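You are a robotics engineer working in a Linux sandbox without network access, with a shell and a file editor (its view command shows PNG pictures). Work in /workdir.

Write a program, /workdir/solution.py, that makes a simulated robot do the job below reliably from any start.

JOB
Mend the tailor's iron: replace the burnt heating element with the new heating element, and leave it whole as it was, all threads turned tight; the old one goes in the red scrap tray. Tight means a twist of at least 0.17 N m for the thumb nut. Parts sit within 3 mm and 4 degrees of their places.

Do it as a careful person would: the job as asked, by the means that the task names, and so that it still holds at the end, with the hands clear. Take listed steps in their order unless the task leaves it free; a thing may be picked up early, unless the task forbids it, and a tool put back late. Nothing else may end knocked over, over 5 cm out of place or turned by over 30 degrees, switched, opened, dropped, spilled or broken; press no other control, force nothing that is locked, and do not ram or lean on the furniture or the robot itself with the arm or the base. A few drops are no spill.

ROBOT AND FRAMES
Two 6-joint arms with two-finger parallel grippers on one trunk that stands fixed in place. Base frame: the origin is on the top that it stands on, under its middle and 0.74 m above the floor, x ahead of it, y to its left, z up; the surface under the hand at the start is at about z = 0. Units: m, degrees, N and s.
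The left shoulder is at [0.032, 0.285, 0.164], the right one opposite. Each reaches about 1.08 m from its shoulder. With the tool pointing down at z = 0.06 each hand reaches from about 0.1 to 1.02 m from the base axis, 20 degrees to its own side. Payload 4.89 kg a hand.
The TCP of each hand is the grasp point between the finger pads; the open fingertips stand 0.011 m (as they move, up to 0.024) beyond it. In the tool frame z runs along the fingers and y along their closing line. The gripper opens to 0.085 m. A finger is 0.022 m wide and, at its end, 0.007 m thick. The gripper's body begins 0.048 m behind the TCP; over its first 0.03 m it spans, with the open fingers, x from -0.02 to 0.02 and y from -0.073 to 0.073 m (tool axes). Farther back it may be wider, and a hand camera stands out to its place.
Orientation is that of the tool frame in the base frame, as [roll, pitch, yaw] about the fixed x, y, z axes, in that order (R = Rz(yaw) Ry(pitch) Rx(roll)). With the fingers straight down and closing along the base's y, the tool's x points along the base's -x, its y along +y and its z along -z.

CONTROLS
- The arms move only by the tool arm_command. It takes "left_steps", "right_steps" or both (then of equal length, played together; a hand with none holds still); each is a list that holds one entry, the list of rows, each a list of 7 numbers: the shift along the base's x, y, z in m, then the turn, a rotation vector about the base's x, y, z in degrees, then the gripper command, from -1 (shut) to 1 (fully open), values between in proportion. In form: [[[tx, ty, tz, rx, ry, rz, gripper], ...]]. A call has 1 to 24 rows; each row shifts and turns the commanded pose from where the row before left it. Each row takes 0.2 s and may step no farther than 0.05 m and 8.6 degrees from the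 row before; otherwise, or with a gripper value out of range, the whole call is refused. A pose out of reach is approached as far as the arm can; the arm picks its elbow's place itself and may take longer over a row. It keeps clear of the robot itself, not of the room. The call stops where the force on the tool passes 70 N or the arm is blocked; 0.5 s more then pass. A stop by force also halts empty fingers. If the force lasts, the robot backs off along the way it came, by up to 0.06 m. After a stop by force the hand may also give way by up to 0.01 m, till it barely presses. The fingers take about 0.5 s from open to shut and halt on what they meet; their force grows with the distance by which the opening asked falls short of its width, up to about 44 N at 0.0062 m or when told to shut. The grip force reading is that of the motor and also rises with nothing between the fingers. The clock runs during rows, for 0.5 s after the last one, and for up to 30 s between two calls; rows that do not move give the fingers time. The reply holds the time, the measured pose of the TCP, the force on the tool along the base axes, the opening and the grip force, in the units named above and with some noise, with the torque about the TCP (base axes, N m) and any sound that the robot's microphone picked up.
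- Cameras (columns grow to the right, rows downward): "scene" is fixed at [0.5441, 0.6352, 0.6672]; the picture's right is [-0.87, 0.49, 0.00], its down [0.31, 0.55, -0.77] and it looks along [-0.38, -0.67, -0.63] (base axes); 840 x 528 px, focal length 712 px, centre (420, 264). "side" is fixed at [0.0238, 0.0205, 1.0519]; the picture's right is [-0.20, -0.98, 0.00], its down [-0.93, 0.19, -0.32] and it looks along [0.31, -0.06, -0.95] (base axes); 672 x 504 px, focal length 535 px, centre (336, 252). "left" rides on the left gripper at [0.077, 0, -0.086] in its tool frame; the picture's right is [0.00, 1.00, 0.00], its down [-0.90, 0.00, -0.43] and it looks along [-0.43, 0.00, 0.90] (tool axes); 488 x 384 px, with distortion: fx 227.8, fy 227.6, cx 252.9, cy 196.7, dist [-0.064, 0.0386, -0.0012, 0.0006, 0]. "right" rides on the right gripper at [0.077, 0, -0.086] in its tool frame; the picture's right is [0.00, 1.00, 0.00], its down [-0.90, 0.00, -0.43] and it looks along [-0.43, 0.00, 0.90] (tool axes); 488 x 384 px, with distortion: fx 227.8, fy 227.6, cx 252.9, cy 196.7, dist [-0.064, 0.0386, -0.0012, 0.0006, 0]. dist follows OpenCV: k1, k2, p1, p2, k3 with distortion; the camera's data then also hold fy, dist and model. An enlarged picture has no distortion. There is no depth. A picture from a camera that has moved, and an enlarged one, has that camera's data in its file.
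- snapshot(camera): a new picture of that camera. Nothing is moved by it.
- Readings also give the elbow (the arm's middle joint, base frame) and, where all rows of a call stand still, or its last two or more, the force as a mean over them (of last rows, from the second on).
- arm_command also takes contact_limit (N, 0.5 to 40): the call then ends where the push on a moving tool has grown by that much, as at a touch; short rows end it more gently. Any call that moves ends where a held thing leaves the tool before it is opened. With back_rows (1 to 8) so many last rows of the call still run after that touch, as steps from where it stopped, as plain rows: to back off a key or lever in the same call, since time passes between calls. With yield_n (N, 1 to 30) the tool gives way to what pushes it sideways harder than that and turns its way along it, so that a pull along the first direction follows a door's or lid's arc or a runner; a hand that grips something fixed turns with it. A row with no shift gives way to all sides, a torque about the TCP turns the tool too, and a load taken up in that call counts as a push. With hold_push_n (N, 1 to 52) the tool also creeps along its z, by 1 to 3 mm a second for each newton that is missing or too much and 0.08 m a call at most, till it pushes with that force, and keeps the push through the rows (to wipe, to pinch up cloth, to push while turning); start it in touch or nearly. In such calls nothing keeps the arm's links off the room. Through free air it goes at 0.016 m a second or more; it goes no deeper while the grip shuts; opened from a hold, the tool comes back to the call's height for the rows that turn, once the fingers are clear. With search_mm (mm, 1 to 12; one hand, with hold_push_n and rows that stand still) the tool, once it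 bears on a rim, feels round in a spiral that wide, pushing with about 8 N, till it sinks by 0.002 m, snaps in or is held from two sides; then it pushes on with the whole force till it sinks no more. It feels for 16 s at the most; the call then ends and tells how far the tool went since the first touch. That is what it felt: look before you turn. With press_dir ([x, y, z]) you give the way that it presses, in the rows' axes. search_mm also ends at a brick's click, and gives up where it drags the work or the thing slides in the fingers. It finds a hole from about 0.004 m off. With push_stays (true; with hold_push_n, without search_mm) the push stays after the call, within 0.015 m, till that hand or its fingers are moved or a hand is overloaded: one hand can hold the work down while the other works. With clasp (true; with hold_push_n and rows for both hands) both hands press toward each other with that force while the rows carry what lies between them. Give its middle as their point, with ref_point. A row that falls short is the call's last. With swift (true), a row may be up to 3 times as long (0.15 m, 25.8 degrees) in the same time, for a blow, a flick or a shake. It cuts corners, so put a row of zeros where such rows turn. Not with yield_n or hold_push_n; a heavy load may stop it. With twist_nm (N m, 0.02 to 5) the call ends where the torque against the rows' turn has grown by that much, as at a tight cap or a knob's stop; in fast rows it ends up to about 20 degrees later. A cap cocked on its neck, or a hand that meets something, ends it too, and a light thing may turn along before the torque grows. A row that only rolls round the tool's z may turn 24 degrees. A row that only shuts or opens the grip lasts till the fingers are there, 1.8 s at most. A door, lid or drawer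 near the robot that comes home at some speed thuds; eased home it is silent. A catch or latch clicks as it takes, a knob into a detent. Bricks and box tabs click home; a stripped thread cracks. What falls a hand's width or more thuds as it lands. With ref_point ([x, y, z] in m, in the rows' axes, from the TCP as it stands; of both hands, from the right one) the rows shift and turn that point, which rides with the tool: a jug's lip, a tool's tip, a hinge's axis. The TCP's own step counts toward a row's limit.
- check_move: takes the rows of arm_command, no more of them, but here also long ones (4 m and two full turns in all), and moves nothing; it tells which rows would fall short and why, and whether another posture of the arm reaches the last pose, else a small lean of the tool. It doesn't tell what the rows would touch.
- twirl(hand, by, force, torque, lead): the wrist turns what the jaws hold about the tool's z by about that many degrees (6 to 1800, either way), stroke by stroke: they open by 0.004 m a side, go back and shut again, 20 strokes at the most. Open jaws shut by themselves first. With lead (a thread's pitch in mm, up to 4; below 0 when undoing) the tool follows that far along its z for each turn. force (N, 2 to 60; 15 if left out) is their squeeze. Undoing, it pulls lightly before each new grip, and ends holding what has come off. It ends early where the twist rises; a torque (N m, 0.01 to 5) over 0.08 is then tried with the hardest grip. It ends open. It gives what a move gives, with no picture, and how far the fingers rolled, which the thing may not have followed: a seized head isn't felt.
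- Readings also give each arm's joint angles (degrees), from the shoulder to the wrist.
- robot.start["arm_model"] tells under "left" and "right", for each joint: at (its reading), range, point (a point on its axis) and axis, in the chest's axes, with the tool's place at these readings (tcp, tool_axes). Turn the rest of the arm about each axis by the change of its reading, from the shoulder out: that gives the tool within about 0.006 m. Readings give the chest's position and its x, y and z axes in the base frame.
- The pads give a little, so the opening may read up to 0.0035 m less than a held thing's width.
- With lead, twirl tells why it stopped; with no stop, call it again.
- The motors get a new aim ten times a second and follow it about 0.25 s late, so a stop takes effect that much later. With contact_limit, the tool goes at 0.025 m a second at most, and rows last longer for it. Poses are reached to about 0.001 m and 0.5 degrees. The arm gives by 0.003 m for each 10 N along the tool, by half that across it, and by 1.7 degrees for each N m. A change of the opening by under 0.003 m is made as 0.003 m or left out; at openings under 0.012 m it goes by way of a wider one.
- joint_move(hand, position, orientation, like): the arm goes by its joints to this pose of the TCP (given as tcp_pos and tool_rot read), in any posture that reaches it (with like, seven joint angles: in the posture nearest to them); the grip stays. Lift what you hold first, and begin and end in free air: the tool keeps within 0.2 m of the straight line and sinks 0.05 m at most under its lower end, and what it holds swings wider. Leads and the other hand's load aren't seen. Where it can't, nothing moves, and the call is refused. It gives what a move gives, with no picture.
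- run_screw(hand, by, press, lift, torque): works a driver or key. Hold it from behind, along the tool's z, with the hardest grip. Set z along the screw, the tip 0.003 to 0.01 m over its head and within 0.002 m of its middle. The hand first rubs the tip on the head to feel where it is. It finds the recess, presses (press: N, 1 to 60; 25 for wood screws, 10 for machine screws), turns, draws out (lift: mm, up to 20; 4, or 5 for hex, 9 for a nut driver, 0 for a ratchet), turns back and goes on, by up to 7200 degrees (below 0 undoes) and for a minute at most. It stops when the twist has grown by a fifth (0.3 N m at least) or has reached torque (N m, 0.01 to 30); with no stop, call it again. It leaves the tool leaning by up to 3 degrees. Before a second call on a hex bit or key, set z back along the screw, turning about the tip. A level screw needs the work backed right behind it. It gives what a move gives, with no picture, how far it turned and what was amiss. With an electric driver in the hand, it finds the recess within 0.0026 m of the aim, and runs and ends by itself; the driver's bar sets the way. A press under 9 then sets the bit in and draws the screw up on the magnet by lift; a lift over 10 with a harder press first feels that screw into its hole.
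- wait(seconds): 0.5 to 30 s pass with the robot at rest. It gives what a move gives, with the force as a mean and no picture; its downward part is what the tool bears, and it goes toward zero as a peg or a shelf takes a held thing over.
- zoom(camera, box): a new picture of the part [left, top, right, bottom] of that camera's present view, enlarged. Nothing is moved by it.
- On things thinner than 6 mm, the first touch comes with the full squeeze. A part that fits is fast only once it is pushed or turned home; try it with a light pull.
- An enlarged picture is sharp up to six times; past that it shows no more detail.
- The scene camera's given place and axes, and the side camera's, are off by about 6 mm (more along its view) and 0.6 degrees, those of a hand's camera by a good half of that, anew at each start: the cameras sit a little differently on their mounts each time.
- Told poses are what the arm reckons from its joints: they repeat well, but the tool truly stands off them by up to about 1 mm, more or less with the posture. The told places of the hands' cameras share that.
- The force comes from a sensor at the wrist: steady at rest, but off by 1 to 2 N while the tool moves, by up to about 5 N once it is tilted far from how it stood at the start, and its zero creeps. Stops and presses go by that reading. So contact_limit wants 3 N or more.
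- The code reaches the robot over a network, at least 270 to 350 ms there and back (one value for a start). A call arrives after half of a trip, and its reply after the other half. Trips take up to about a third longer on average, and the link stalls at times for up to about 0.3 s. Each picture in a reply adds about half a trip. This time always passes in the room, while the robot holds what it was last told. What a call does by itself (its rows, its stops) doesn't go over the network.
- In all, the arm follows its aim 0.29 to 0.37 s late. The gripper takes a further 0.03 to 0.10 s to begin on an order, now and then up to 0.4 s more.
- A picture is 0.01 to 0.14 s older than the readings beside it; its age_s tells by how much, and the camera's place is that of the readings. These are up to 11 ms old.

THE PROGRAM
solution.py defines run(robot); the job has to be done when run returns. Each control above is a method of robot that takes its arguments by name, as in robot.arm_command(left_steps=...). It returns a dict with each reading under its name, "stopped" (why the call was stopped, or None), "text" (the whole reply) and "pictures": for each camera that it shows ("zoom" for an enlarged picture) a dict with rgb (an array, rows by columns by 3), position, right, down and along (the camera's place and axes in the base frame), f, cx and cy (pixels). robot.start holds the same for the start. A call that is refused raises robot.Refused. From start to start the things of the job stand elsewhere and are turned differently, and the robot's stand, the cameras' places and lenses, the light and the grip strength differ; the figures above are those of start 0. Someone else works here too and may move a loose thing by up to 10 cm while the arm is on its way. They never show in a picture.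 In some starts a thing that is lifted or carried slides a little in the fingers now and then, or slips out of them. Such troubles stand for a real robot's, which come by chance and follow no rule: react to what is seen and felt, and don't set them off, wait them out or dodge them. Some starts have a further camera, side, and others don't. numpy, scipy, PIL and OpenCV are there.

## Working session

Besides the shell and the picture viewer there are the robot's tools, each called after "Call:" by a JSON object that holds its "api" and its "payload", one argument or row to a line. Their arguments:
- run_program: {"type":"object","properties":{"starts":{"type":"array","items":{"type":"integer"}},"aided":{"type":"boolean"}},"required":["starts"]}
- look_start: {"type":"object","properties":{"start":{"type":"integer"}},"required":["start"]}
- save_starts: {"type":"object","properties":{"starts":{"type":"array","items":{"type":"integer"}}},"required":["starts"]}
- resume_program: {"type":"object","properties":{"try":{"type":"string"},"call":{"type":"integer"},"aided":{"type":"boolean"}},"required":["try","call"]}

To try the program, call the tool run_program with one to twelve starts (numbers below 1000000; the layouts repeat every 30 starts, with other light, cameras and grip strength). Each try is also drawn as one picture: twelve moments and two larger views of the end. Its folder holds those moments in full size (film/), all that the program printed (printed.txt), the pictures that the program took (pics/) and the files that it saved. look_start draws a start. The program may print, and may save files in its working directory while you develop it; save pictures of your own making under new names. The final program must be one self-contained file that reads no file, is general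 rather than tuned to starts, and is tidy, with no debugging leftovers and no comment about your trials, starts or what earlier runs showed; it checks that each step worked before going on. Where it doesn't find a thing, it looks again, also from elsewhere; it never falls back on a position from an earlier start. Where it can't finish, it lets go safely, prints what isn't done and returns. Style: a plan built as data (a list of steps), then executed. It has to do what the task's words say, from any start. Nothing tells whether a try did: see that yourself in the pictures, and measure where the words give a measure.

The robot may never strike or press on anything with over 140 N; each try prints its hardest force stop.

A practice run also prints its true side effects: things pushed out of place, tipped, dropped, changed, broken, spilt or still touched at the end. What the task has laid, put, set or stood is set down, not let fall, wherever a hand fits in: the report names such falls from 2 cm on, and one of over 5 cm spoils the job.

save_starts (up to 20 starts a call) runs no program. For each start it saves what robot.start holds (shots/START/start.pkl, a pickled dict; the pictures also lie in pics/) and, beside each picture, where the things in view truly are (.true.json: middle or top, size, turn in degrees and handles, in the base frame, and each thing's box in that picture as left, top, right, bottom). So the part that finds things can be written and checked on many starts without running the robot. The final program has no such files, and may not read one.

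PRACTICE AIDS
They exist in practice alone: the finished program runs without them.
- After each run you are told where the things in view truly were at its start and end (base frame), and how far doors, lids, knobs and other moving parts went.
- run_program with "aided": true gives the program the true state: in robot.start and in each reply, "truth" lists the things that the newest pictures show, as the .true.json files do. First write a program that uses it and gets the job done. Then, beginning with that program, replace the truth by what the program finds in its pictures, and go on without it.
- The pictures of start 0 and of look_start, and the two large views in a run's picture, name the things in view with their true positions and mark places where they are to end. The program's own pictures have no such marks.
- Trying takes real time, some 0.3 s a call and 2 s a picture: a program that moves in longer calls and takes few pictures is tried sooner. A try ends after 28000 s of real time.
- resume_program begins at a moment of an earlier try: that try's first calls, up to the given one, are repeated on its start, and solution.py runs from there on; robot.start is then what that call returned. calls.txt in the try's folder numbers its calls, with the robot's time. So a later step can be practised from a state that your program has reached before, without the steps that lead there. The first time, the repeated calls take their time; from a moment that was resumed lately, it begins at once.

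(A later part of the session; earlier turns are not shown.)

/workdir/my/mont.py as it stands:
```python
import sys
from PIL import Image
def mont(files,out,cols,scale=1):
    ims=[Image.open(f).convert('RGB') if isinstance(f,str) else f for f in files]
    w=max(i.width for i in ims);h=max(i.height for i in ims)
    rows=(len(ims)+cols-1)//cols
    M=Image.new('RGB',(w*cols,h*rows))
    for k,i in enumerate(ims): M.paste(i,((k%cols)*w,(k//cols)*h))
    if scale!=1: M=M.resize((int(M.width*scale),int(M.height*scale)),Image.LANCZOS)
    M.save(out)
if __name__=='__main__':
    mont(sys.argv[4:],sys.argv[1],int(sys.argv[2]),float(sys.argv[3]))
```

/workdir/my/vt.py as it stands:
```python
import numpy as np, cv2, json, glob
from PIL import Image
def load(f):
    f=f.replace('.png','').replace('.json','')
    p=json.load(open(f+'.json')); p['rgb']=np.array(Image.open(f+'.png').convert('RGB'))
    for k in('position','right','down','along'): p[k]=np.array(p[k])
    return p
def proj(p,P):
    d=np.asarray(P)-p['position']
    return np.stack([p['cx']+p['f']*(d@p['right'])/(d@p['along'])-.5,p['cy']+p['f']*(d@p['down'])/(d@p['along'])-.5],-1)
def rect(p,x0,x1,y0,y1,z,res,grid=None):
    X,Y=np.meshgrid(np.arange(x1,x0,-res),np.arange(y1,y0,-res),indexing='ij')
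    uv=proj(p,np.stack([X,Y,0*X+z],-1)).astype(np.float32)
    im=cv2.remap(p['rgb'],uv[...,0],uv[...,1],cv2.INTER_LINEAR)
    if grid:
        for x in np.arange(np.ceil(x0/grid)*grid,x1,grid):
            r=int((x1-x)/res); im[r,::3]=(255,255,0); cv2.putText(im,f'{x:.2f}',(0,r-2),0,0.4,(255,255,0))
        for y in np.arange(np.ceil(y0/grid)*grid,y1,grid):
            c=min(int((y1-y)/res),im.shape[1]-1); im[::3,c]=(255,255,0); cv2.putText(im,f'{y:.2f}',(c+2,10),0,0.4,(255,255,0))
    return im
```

View /workdir/my/a.png

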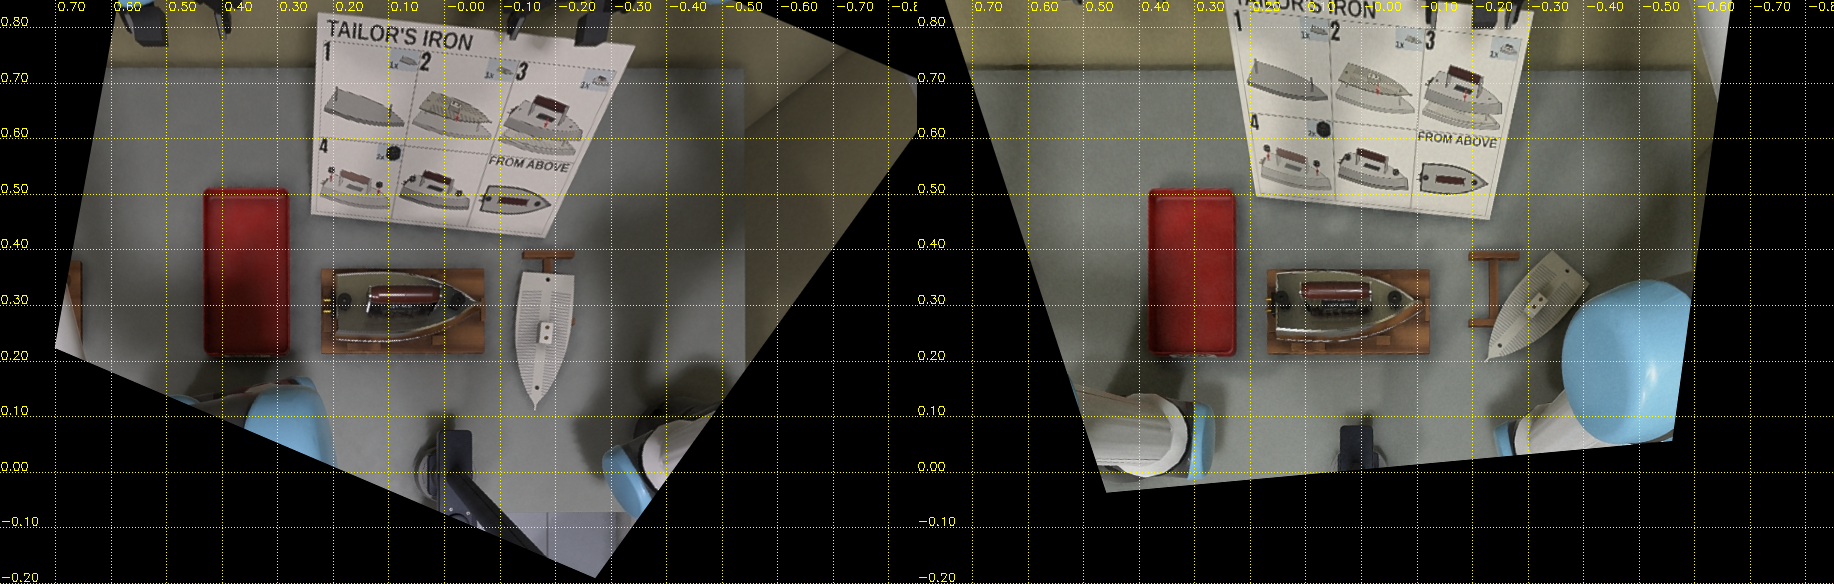

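View /workdir/my/b.png

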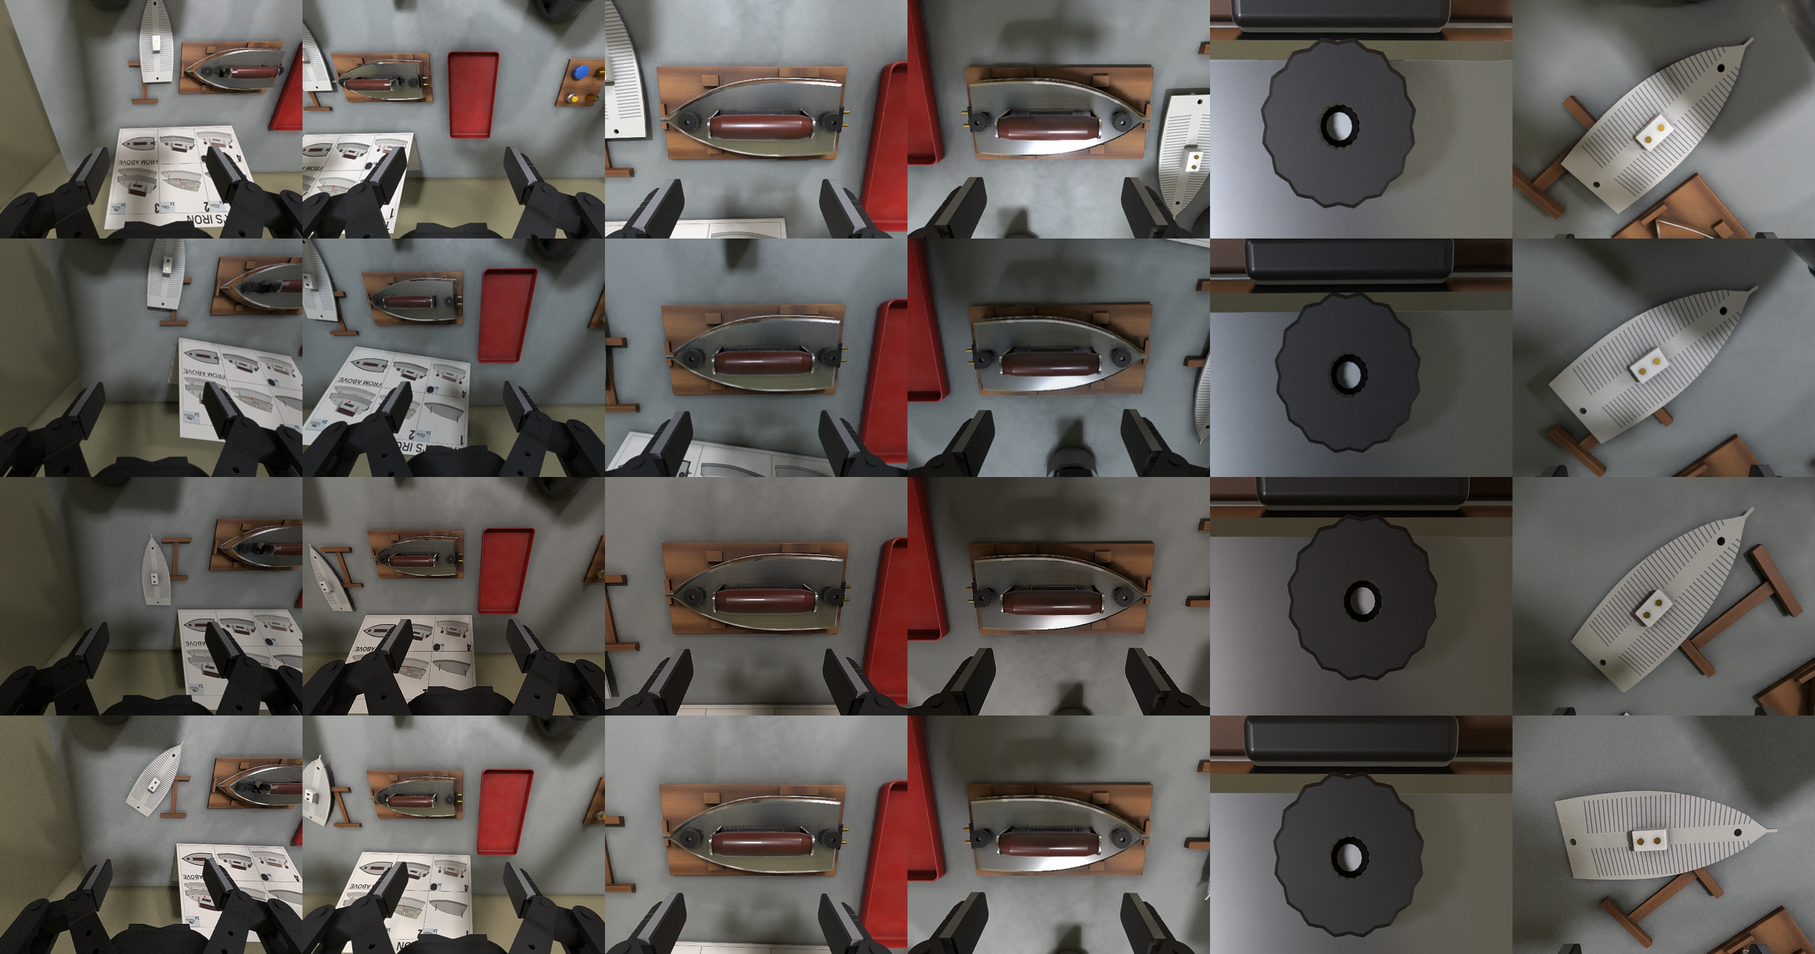

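```bash
cd /workdir
cd my; python3 mont.py a.png 2 1.9 ../data/g0/{143,145,152,165}_zoom.png
```

```text
(no output)
```

View /workdir/my/a.png

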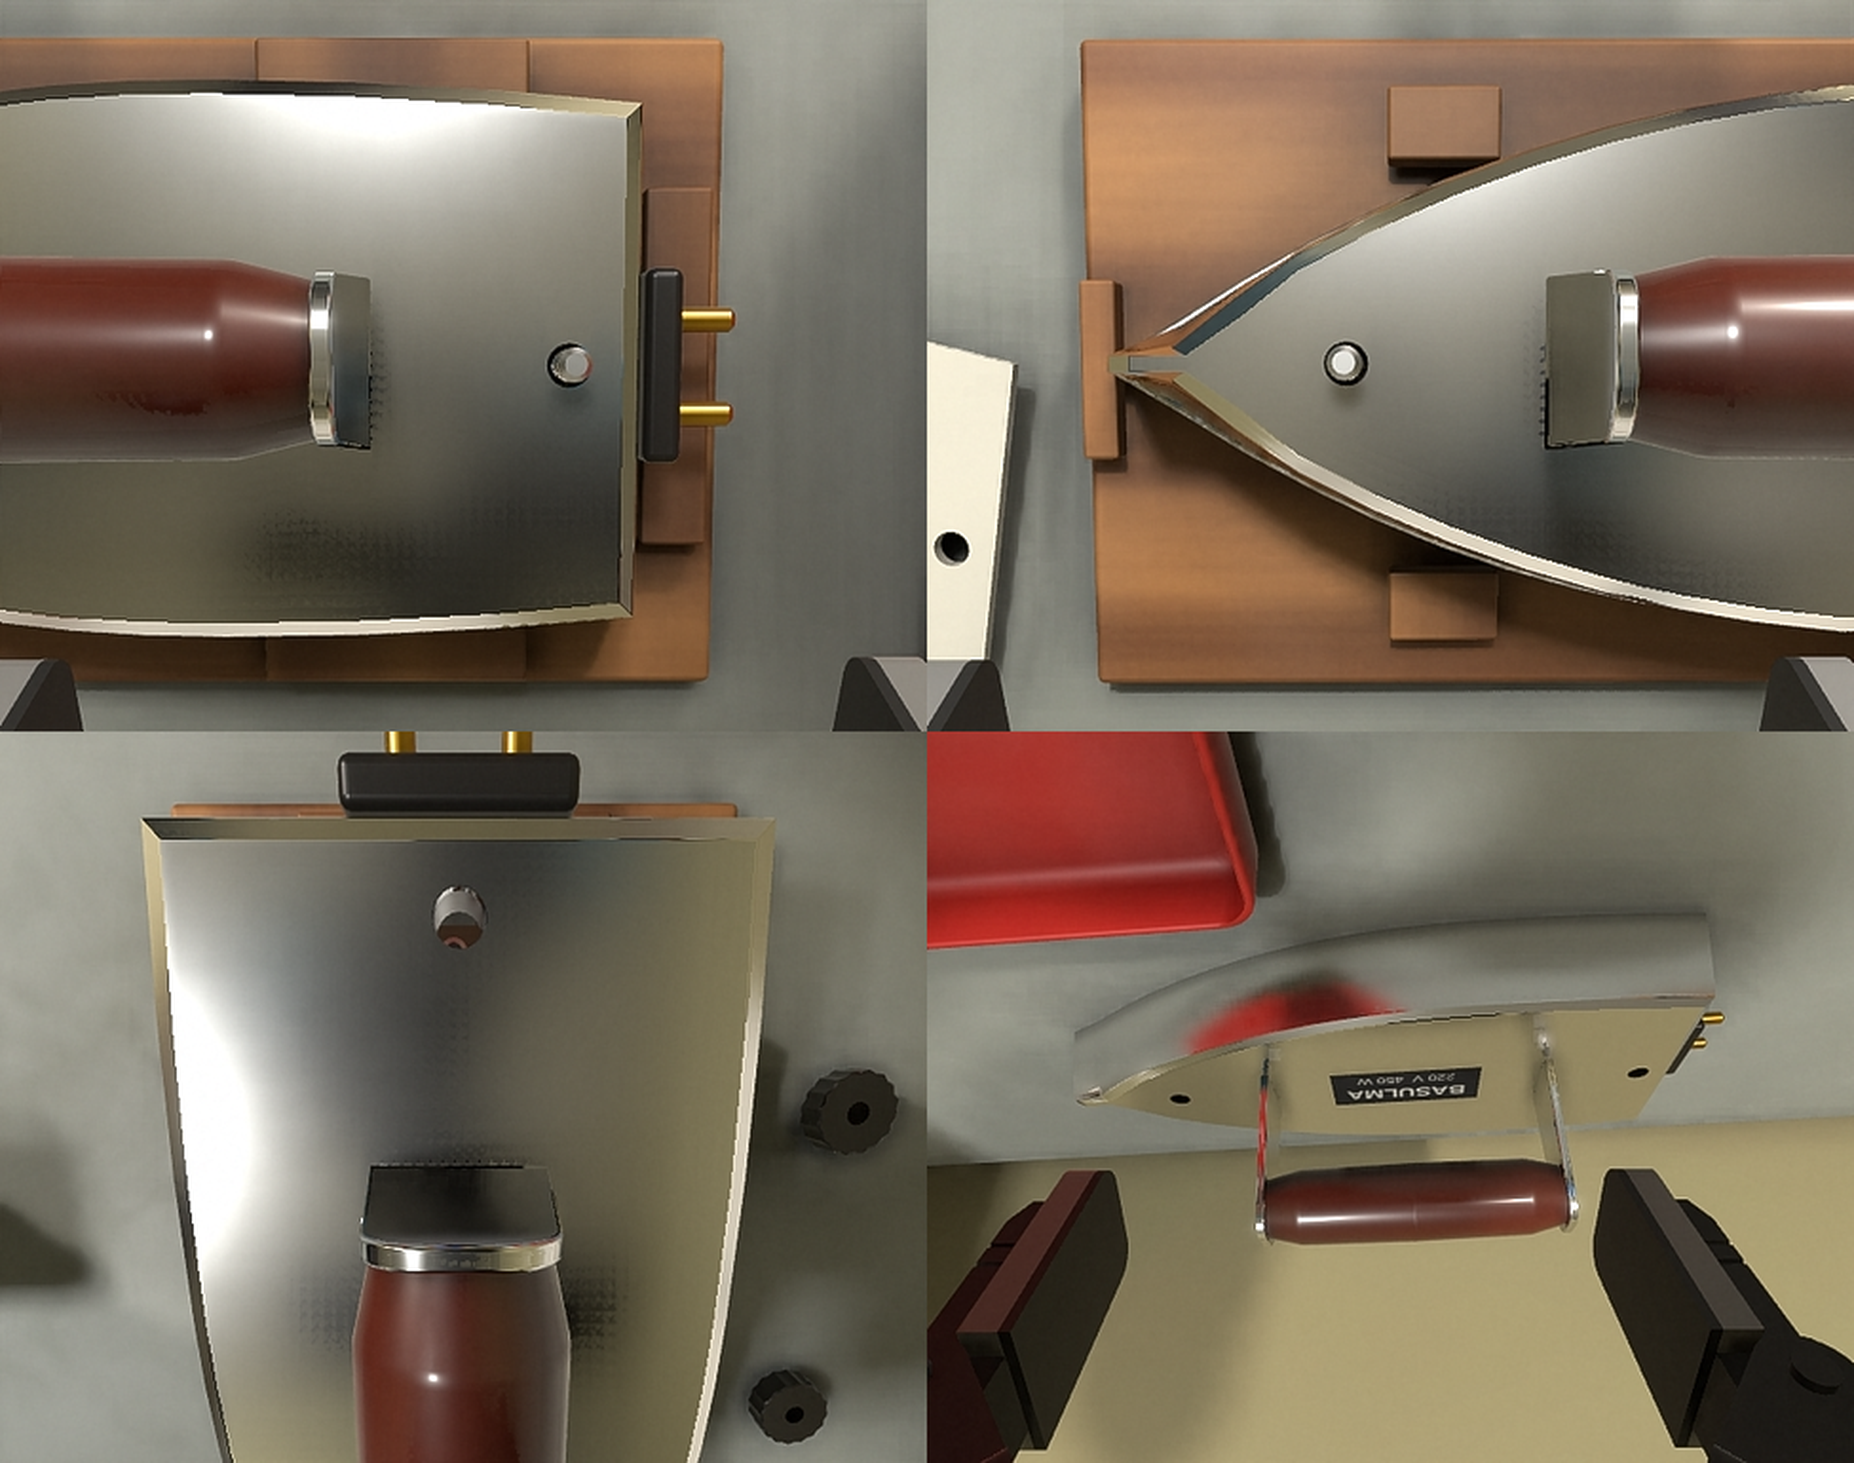

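```bash
mkdir -p /workdir/src; cd /workdir/src; cat > a_geom.py <<'E'
import cv2
import numpy as np
from scipy.spatial.transform import Rotation

MM = 0.001
X, Y, Z = np.eye(3)


# ------------------------------------------------------------------ poses (4 x 4 matrices)

def pose(position=(0, 0, 0), turn=(0, 0, 0)):
    """The pose at a position, turned by a rotation vector in degrees."""
    matrix = np.eye(4)
    matrix[:3, :3] = Rotation.from_rotvec(np.array(turn, float), degrees=True).as_matrix()
    matrix[:3, 3] = position
    return matrix


def level(position, yaw):
    return pose(position, yaw * Z)


def tool_down(position, yaw, lean=0.0):
    """A tool that points down, its camera toward the yaw, its fingers leaning toward the camera."""
    return level(position, yaw) @ pose(turn=180 * X) @ pose(turn=lean * Y)


def inverse(matrix):
    return np.linalg.inv(matrix)


def carry(matrix, points):
    return np.asarray(points, float) @ matrix[:3, :3].T + matrix[:3, 3]


def shifted(matrix, shift):
    return pose(shift) @ matrix


def at_height(matrix, height):
    return shifted(matrix, (height - matrix[2, 3]) * Z)


def turn_between(start, end):
    return Rotation.from_matrix(end[:3, :3] @ start[:3, :3].T).as_rotvec(degrees=True)


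def gap(first, second):
    """How far two poses lie apart, in metres and in degrees."""
    return np.linalg.norm(first[:3, 3] - second[:3, 3]), np.linalg.norm(turn_between(first, second))


def yaw_of(matrix):
    return np.degrees(np.arctan2(matrix[1, 0], matrix[0, 0]))


def tilt_of(matrix):
    return np.degrees(np.arccos(np.clip(matrix[2, 2], -1, 1)))


def heading(yaw):
    return np.array([np.cos(np.radians(yaw)), np.sin(np.radians(yaw)), 0.0])


def wrap(angle):
    return (angle + 180) % 360 - 180


def unit(vectors):
    return vectors / np.maximum(np.linalg.norm(vectors, axis=-1, keepdims=True), 1e-12)

E
cat > b_fit.py <<'E'

# ------------------------------------------------------------------ pictures and edge fitting

class View:
    """An undistorted picture of a hand's camera, with its colour gradients."""

    def __init__(self, picture, lens_fix=np.eye(4), opening=0.085):
        self.told = camera_pose(picture)
        self.camera = self.told @ lens_fix
        self.focal = picture["f"]
        self.centre = np.array([picture["cx"], picture["cy"]]) - 0.5
        self.opening = opening
        self.rgb = np.asarray(picture["rgb"], np.float32)
        self.size = np.array(self.rgb.shape[1::-1])
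        smooth = cv2.GaussianBlur(np.sqrt(self.rgb + 10), (0, 0), 0.7)
        self.slopes = [cv2.Sobel(smooth, cv2.CV_32F, *axis) / 8 for axis in ((1, 0), (0, 1))]
        self.grain = max(np.median(np.linalg.norm(self.slopes[0], axis=2)), 0.02)

    def pixels(self, points):
        """Where points given in the camera's frame show."""
        return self.centre + self.focal * points[..., :2] / np.maximum(points[..., 2:], 1e-4)

    def project(self, points):
        return self.pixels(carry(inverse(self.camera), points))

    def shows(self, pixels):
        """Which pixels lie in the picture and are not taken up by the hand's own fingers."""
        inside = np.all((pixels > 2) & (pixels < self.size - 3), axis=-1)
        across, down = np.moveaxis((pixels - self.centre) / self.focal, -1, 0)
        across, half = np.abs(across), self.opening / 2
        tips = 0.06 + 9 * half ** 2 * 4.6
        outer = 7.6 * half + 0.15 + 0.6 * (down - tips) + 2.0 * np.maximum(down - 0.33, 0)
        fingers = (down > tips) & (across < outer) & (across > 7.0 * half - 0.02)
        return inside & ~fingers & (down < 0.62)

    def sample(self, image, pixels):
        grid = pixels.astype(np.float32)
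        return cv2.remap(image, grid[..., 0], grid[..., 1], cv2.INTER_LINEAR,
                         borderMode=cv2.BORDER_REPLICATE)

    def colour(self, points):
        """The median colour at those of the points that show, or None."""
        pixels = self.project(points)
        pixels = pixels[self.shows(pixels)]
        return np.median(self.sample(self.rgb, pixels[None])[0], axis=0) if len(pixels) else None

    def nearest_edges(self, pixels, normals, signs, reach):
        """Per pixel: the offset along its normal to the best edge within reach, and its weight."""
        offsets = np.arange(-np.ceil(2 * reach) - 1, np.ceil(2 * reach) + 2) / 2
        grid = pixels[:, None] + offsets[None, :, None] * normals[:, None]
        slope_u, slope_v = (self.sample(slope, grid) for slope in self.slopes)
        normal_u, normal_v = normals[:, 0, None, None], normals[:, 1, None, None]
        across = slope_u * normal_u + slope_v * normal_v
        strength = np.linalg.norm(across, axis=2)
        along = np.linalg.norm(slope_v * normal_u - slope_u * normal_v, axis=2)
        clear = np.maximum(strength - 1.2 * along - self.grain, 0)
        clear *= across.sum(axis=2) * signs[:, None] >= 0
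        merit = (clear / (clear + 6 * self.grain))[:, 1:-1]
        before, here, after = strength[:, :-2], strength[:, 1:-1], strength[:, 2:]
        merit *= (here >= before) & (here > after)
        best = np.argmax(merit * np.exp(-(offsets[1:-1] / reach) ** 2), axis=1)
        before, here, after, merit = (a[np.arange(len(best)), best] for a in (before, here, after, merit))
        fine = 0.25 * (after - before) / np.maximum(2 * here - before - after, 1e-6)
        return offsets[best + 1] + np.clip(fine, -0.25, 0.25), merit


def camera_pose(picture):
    matrix = pose(picture["position"])
    axes = np.stack([picture["right"], picture["down"], picture["along"]], axis=1)
    matrix[:3, :3] = Rotation.from_matrix(axes).as_matrix()
    return matrix


def match(view, model, placing, reach):
    """Pairs the model's visible edge points with edges of the picture."""
    edges = model(inverse(placing)[:3, 3])
    points = carry(placing, edges[:, :3])
    pixels = view.pixels(points)
    ahead = unit(view.pixels(points + 1e-4 * edges[:, 3:6] @ placing[:3, :3].T) - pixels)
    seen = view.shows(pixels) & (points[:, 2] > 0.02)
    if seen.sum() < 8:
        return edges[:0, :3], pixels[:0], pixels[:0], np.zeros(0)
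    normals = np.stack([ahead[seen, 1], -ahead[seen, 0]], axis=1)
    reach = np.clip(reach * view.focal / np.median(points[seen, 2]), 1.5, 40)
    offsets, merit = view.nearest_edges(pixels[seen], normals, edges[seen, 6], reach)
    return edges[seen, :3], pixels[seen] + offsets[:, None] * normals, normals, merit


def fit(terms, spread, reaches):
    """Finds the parameters that lay edge models on the pictures' edges.

    A term is (view, model, placing): model(eye) lists edge points, and placing(parameters) is the
    model's pose in the camera's frame. spread tells how far each parameter may lie from zero.
    Returns the parameters and the share of the edge points that found their edge.
    """
    spread = np.maximum(np.array(spread, float), 1e-9)
    scaled = np.zeros(len(spread))
    nudges = 1e-3 * np.eye(len(spread))

    def misses(values, pairs):
        return np.concatenate([
            np.sum((view.pixels(carry(placing(values * spread), points)) - found) * normals, axis=1)
            for (view, _, placing), (points, found, normals, _) in zip(terms, pairs)])

    for reach in reaches:
        pairs = [match(view, model, placing(scaled * spread), reach) for view, model, placing in terms]
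        merit = np.concatenate([pair[3] for pair in pairs])
        if np.count_nonzero(merit) < 12:
            return scaled * spread, 0.0
        miss = misses(scaled, pairs)
        slopes = np.stack([misses(scaled + nudge, pairs) - miss for nudge in nudges], axis=1) / 1e-3
        step = np.zeros(len(spread))
        for _ in range(6):
            rest = miss + slopes @ step
            scale = max(0.3, 1.2 * np.median(np.abs(rest[merit > 0])))
            weighted = slopes.T * (merit / (1 + (rest / scale) ** 2) ** 2 / (3 * scale) ** 2)
            step = -np.linalg.solve(weighted @ slopes + np.eye(len(spread)), weighted @ miss + scaled)
        scaled += step
    return scaled * spread, float(np.mean((np.abs(rest) < 0.8) * np.minimum(3 * merit, 1)))


def narrowing(reach, last=0.5 * MM, steps=9):
    return np.geomspace(reach, last, steps)


def fit_pose(views, model, guess, spread, reach):
    """Refines a pose; spread gives the shifts along its own axes (m), then the turns (degrees)."""
    terms = [(view, model, lambda p, seen=inverse(view.camera) @ guess: seen @ pose(p[:3], p[3:]))
             for view in views]
    values, score = fit(terms, spread, narrowing(reach))
    return guess @ pose(values[:3], values[3:]), score

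E
cat > c_curves.py <<'E'

# ------------------------------------------------------------------ edge models of the parts
# A model lists rows of (point, tangent, sign) for an eye in the part's frame. Outlines run
# anticlockwise; sign is 1 where the inside is the brighter, -1 where the darker, else 0.

def polyline(corners, spacing=2.0, sign=0, closed=False):
    """Edge points along corners given in millimetres."""
    corners = np.array(corners, float)
    if closed:
        corners = np.vstack([corners, corners[:1]])
    legs = np.diff(corners, axis=0)
    ends = np.cumsum(np.linalg.norm(legs, axis=1))
    count = max(round(ends[-1] / spacing), 1)
    places = (np.arange(count) + 0.5) * ends[-1] / count
    leg = np.searchsorted(ends, places)
    tangents = unit(legs)[leg]
    points = corners[leg + 1] - (ends[leg] - places)[:, None] * tangents
    return np.column_stack([points * MM, tangents, np.full(count, sign)])


def ring(x, z, radius, count=24, sign=0):
    angles = np.arange(count) * 2 * np.pi / count
    cos, sin = np.cos(angles), np.sin(angles)
    points = np.column_stack([x + radius * cos, radius * sin, np.full(count, z)])
    return np.column_stack([points * MM, -sin, cos, np.zeros(count), np.full(count, sign)])


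def rectangle(x0, x1, half, z, spacing=2.0, sign=0):
    return polyline([(x0, -half, z), (x1, -half, z), (x1, half, z), (x0, half, z)], spacing, sign, True)


def mirrored(stations, z, spacing=2.0, sign=0):
    """The outline through (x, half width) stations from heel to tip."""
    side = [(x, -half, z) for x, half in stations]
    return polyline(side + [(x, -y, z) for x, y, _ in side[::-1]], spacing, sign, True)


def faces(edges, eye):
    """Which points of an outline have their outer wall turned toward the eye."""
    return np.sum(np.cross(edges[:, 3:6], Z) * (eye - edges[:, :3]), axis=1) > 0


def silhouette(top, thickness, eye):
    """The outer contour of a prism under the outline top."""
    edges = top.copy()
    edges[faces(top, eye), 2] -= thickness * MM
    return edges


def clear_of(edges, eye, low, high):
    """The edge points that a box (corners in millimetres) does not hide from the eye."""
    rays = eye - edges[:, :3]
    rays[np.abs(rays) < 1e-9] = 1e-9
    first, second = ((np.array(corner) * MM - edges[:, :3]) / rays for corner in (low, high))
    enter, leave = np.minimum(first, second).max(axis=1), np.maximum(first, second).min(axis=1)
    return edges[(enter > leave) | (leave < 0)]


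def flanks(start, end, radius, eye, spacing=2.0):
    """The two contour lines of a cylinder between two points given in millimetres."""
    start, end = np.array(start, float), np.array(end, float)
    axis = unit(end - start)
    away = eye / MM - start
    away -= axis * (away @ axis)
    near = min(radius / max(np.linalg.norm(away), 1e-6), 1.0)
    sideways = np.sqrt(1 - near ** 2) * np.cross(axis, unit(away))
    offsets = [radius * (near * unit(away) + side * sideways) for side in (1, -1)]
    return np.vstack([polyline([start + offset, end + offset], spacing) for offset in offsets])

E
cd ../my; cat > dev.py <<'E'
import sys,glob,json
from PIL import Image
for _f in sorted(glob.glob('/workdir/src/[a-e]_*.py')): exec(compile(open(_f).read(),_f,'exec'))
from vt import load
from mont import mont
def draw(view,model,T,scale=2,im=None,col=(0,255,0)):
    if im is None: im=cv2.resize(view.rgb.astype(np.uint8),None,fx=scale,fy=scale,interpolation=cv2.INTER_CUBIC)
    e=model(carry(inverse(T),view.camera[:3,3])); px=view.project(carry(T,e[:,:3])); ok=view.shows(px)
    for (u,v),o in zip((px+.5)*scale-.5,ok):
        if abs(u)<5000 and abs(v)<5000: cv2.circle(im,(int(round(u)),int(round(v))),1 if scale>1.5 else 0,col if o else (255,0,255),-1)
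    return im
def top(view,T,x0,x1,y0,y1,z,res,grid=10):
    xs=np.arange(x0,x1,res); ys=np.arange(y1,y0,-res); A,B=np.meshgrid(xs,ys)
    im=view.sample(view.rgb,view.project(carry(T,np.stack([A,B,0*A+z],-1)*MM))).astype(np.uint8)
    if grid:
        for x in np.arange(np.ceil(x0/grid)*grid,x1,grid):
            c=int(round((x-x0)/res)); im[::6,min(c,im.shape[1]-1)]=(0,255,0); cv2.putText(im,f'{x:.0f}',(c+1,10),0,0.35,(255,255,0))
        for y in np.arange(np.ceil(y0/grid)*grid,y1,grid):
            r=min(int(round((y1-y)/res)),im.shape[0]-1); im[r,::6]=(0,255,0); cv2.putText(im,f'{y:.0f}',(0,r-1),0,0.35,(255,255,0))
    return im
def save(ims,out,cols,scale=1): mont([Image.fromarray(i) for i in ims],out,cols,scale)
def show(T): return f'{np.round(T[:3,3]*1000,2)} yaw {yaw_of(T):.2f} tilt {tilt_of(T):.2f}'
E
python3 - <<'E'
from dev import *
I=level((0.24,-0.018,0),-90)
G=lambda n: View(load(f'../data/g0/{n}_zoom'))
ims=[top(G(170),I,-150,170,-90,90,12,0.25),top(G(170),I,-150,170,-70,70,29,0.25)]
save(ims,'a.png',1)
E
```

```text
(no output)
```

View /workdir/my/a.png

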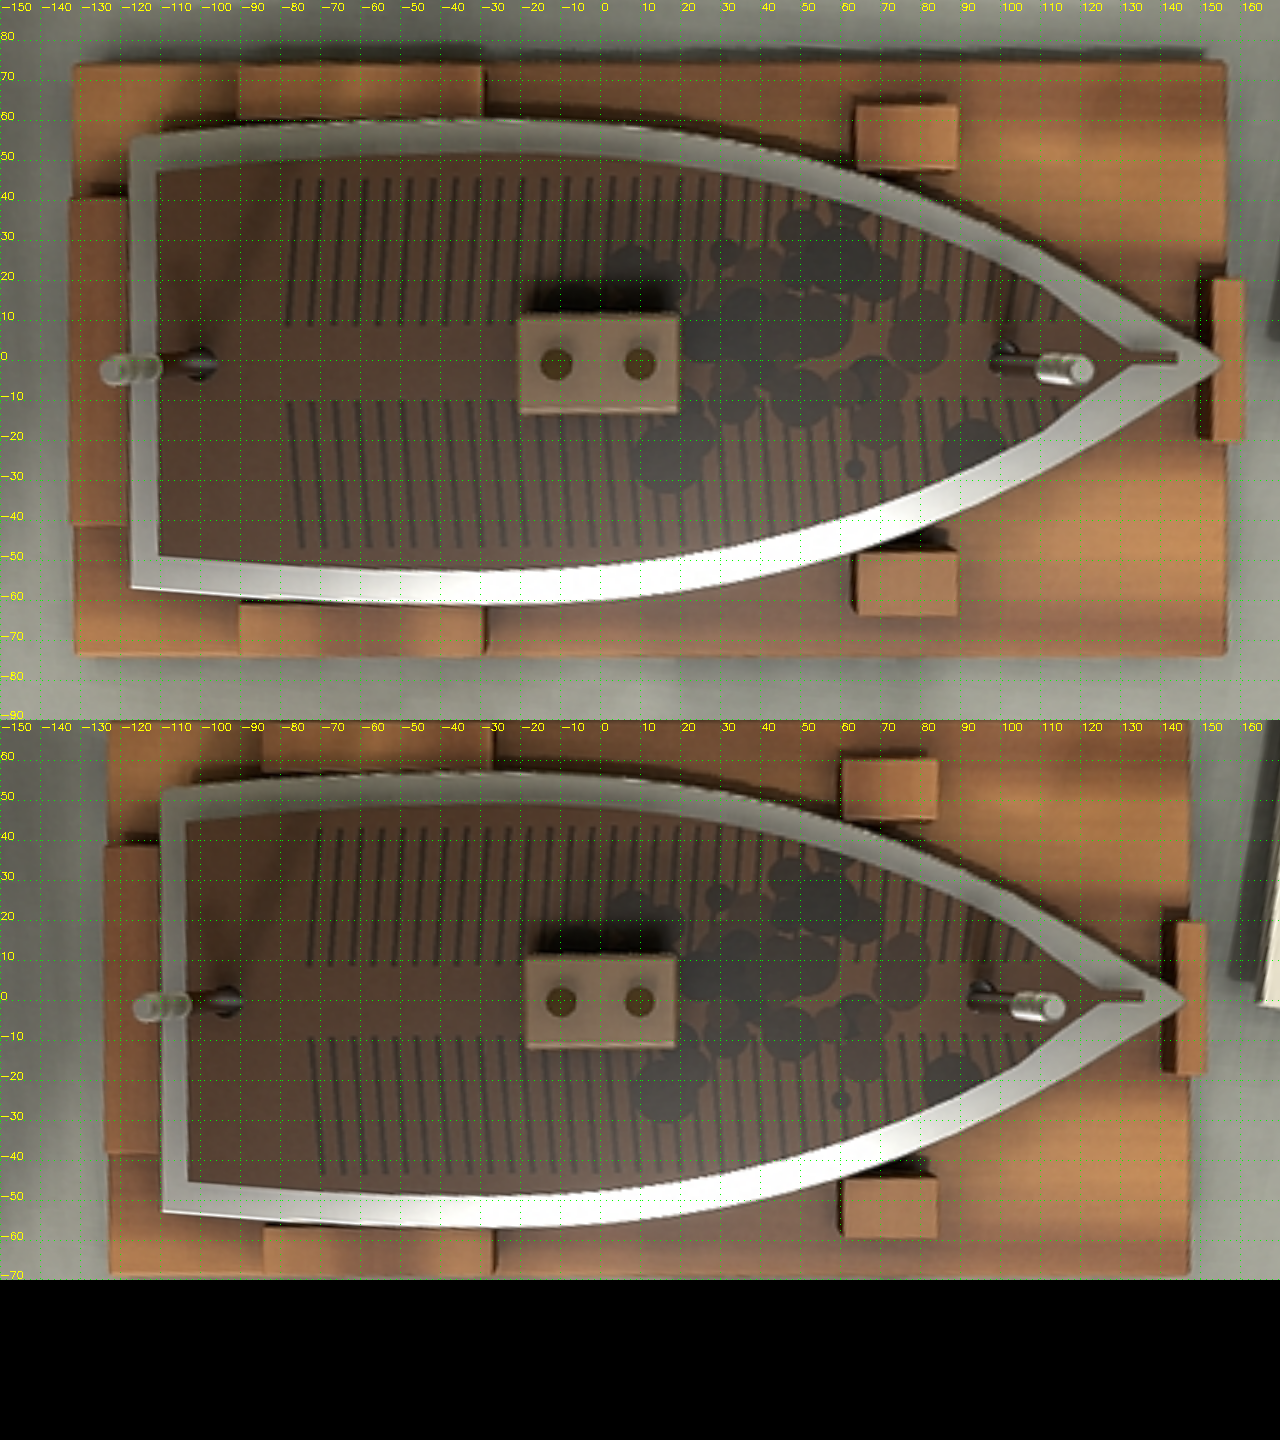

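```bash
cd /workdir; ls; ls src my data data/g0 | head -200
```

```text
data
my
pics
runs
shots
solution.py
src
start0
data:
g0
v0
v16
v2
v21
v23
v28
v6
v7

data/g0:
124_zoom.json
124_zoom.png
126_zoom.json
126_zoom.png
128_zoom.json
128_zoom.png
130_zoom.json
130_zoom.png
132_zoom.json
132_zoom.png
135_zoom.json
135_zoom.png
137_zoom.json
137_zoom.png
139_zoom.json
139_zoom.png
141_zoom.json
141_zoom.png
143_zoom.json
143_zoom.png
145_zoom.json
145_zoom.png
152_zoom.json
152_zoom.png
161_zoom.json
161_zoom.png
163_zoom.json
163_zoom.png
165_zoom.json
165_zoom.png
170_zoom.json
170_zoom.png
172_zoom.json
172_zoom.png
174_zoom.json
174_zoom.png
176_zoom.json
176_zoom.png
178_zoom.json
178_zoom.png
180_zoom.json
180_zoom.png
182_zoom.json
182_zoom.png
185_zoom.json
185_zoom.png
187_zoom.json
187_zoom.png
189_zoom.json
189_zoom.png
191_zoom.json
191_zoom.png
196_zoom.json
196_zoom.png

my:
a.png
b.png
dev.py
e.py
lib0.py
mont.py
scene_a.png
side_a.png
side_b.png
tab.py
vt.py

src:
a_geom.py
b_fit.py
c_curves.py
```

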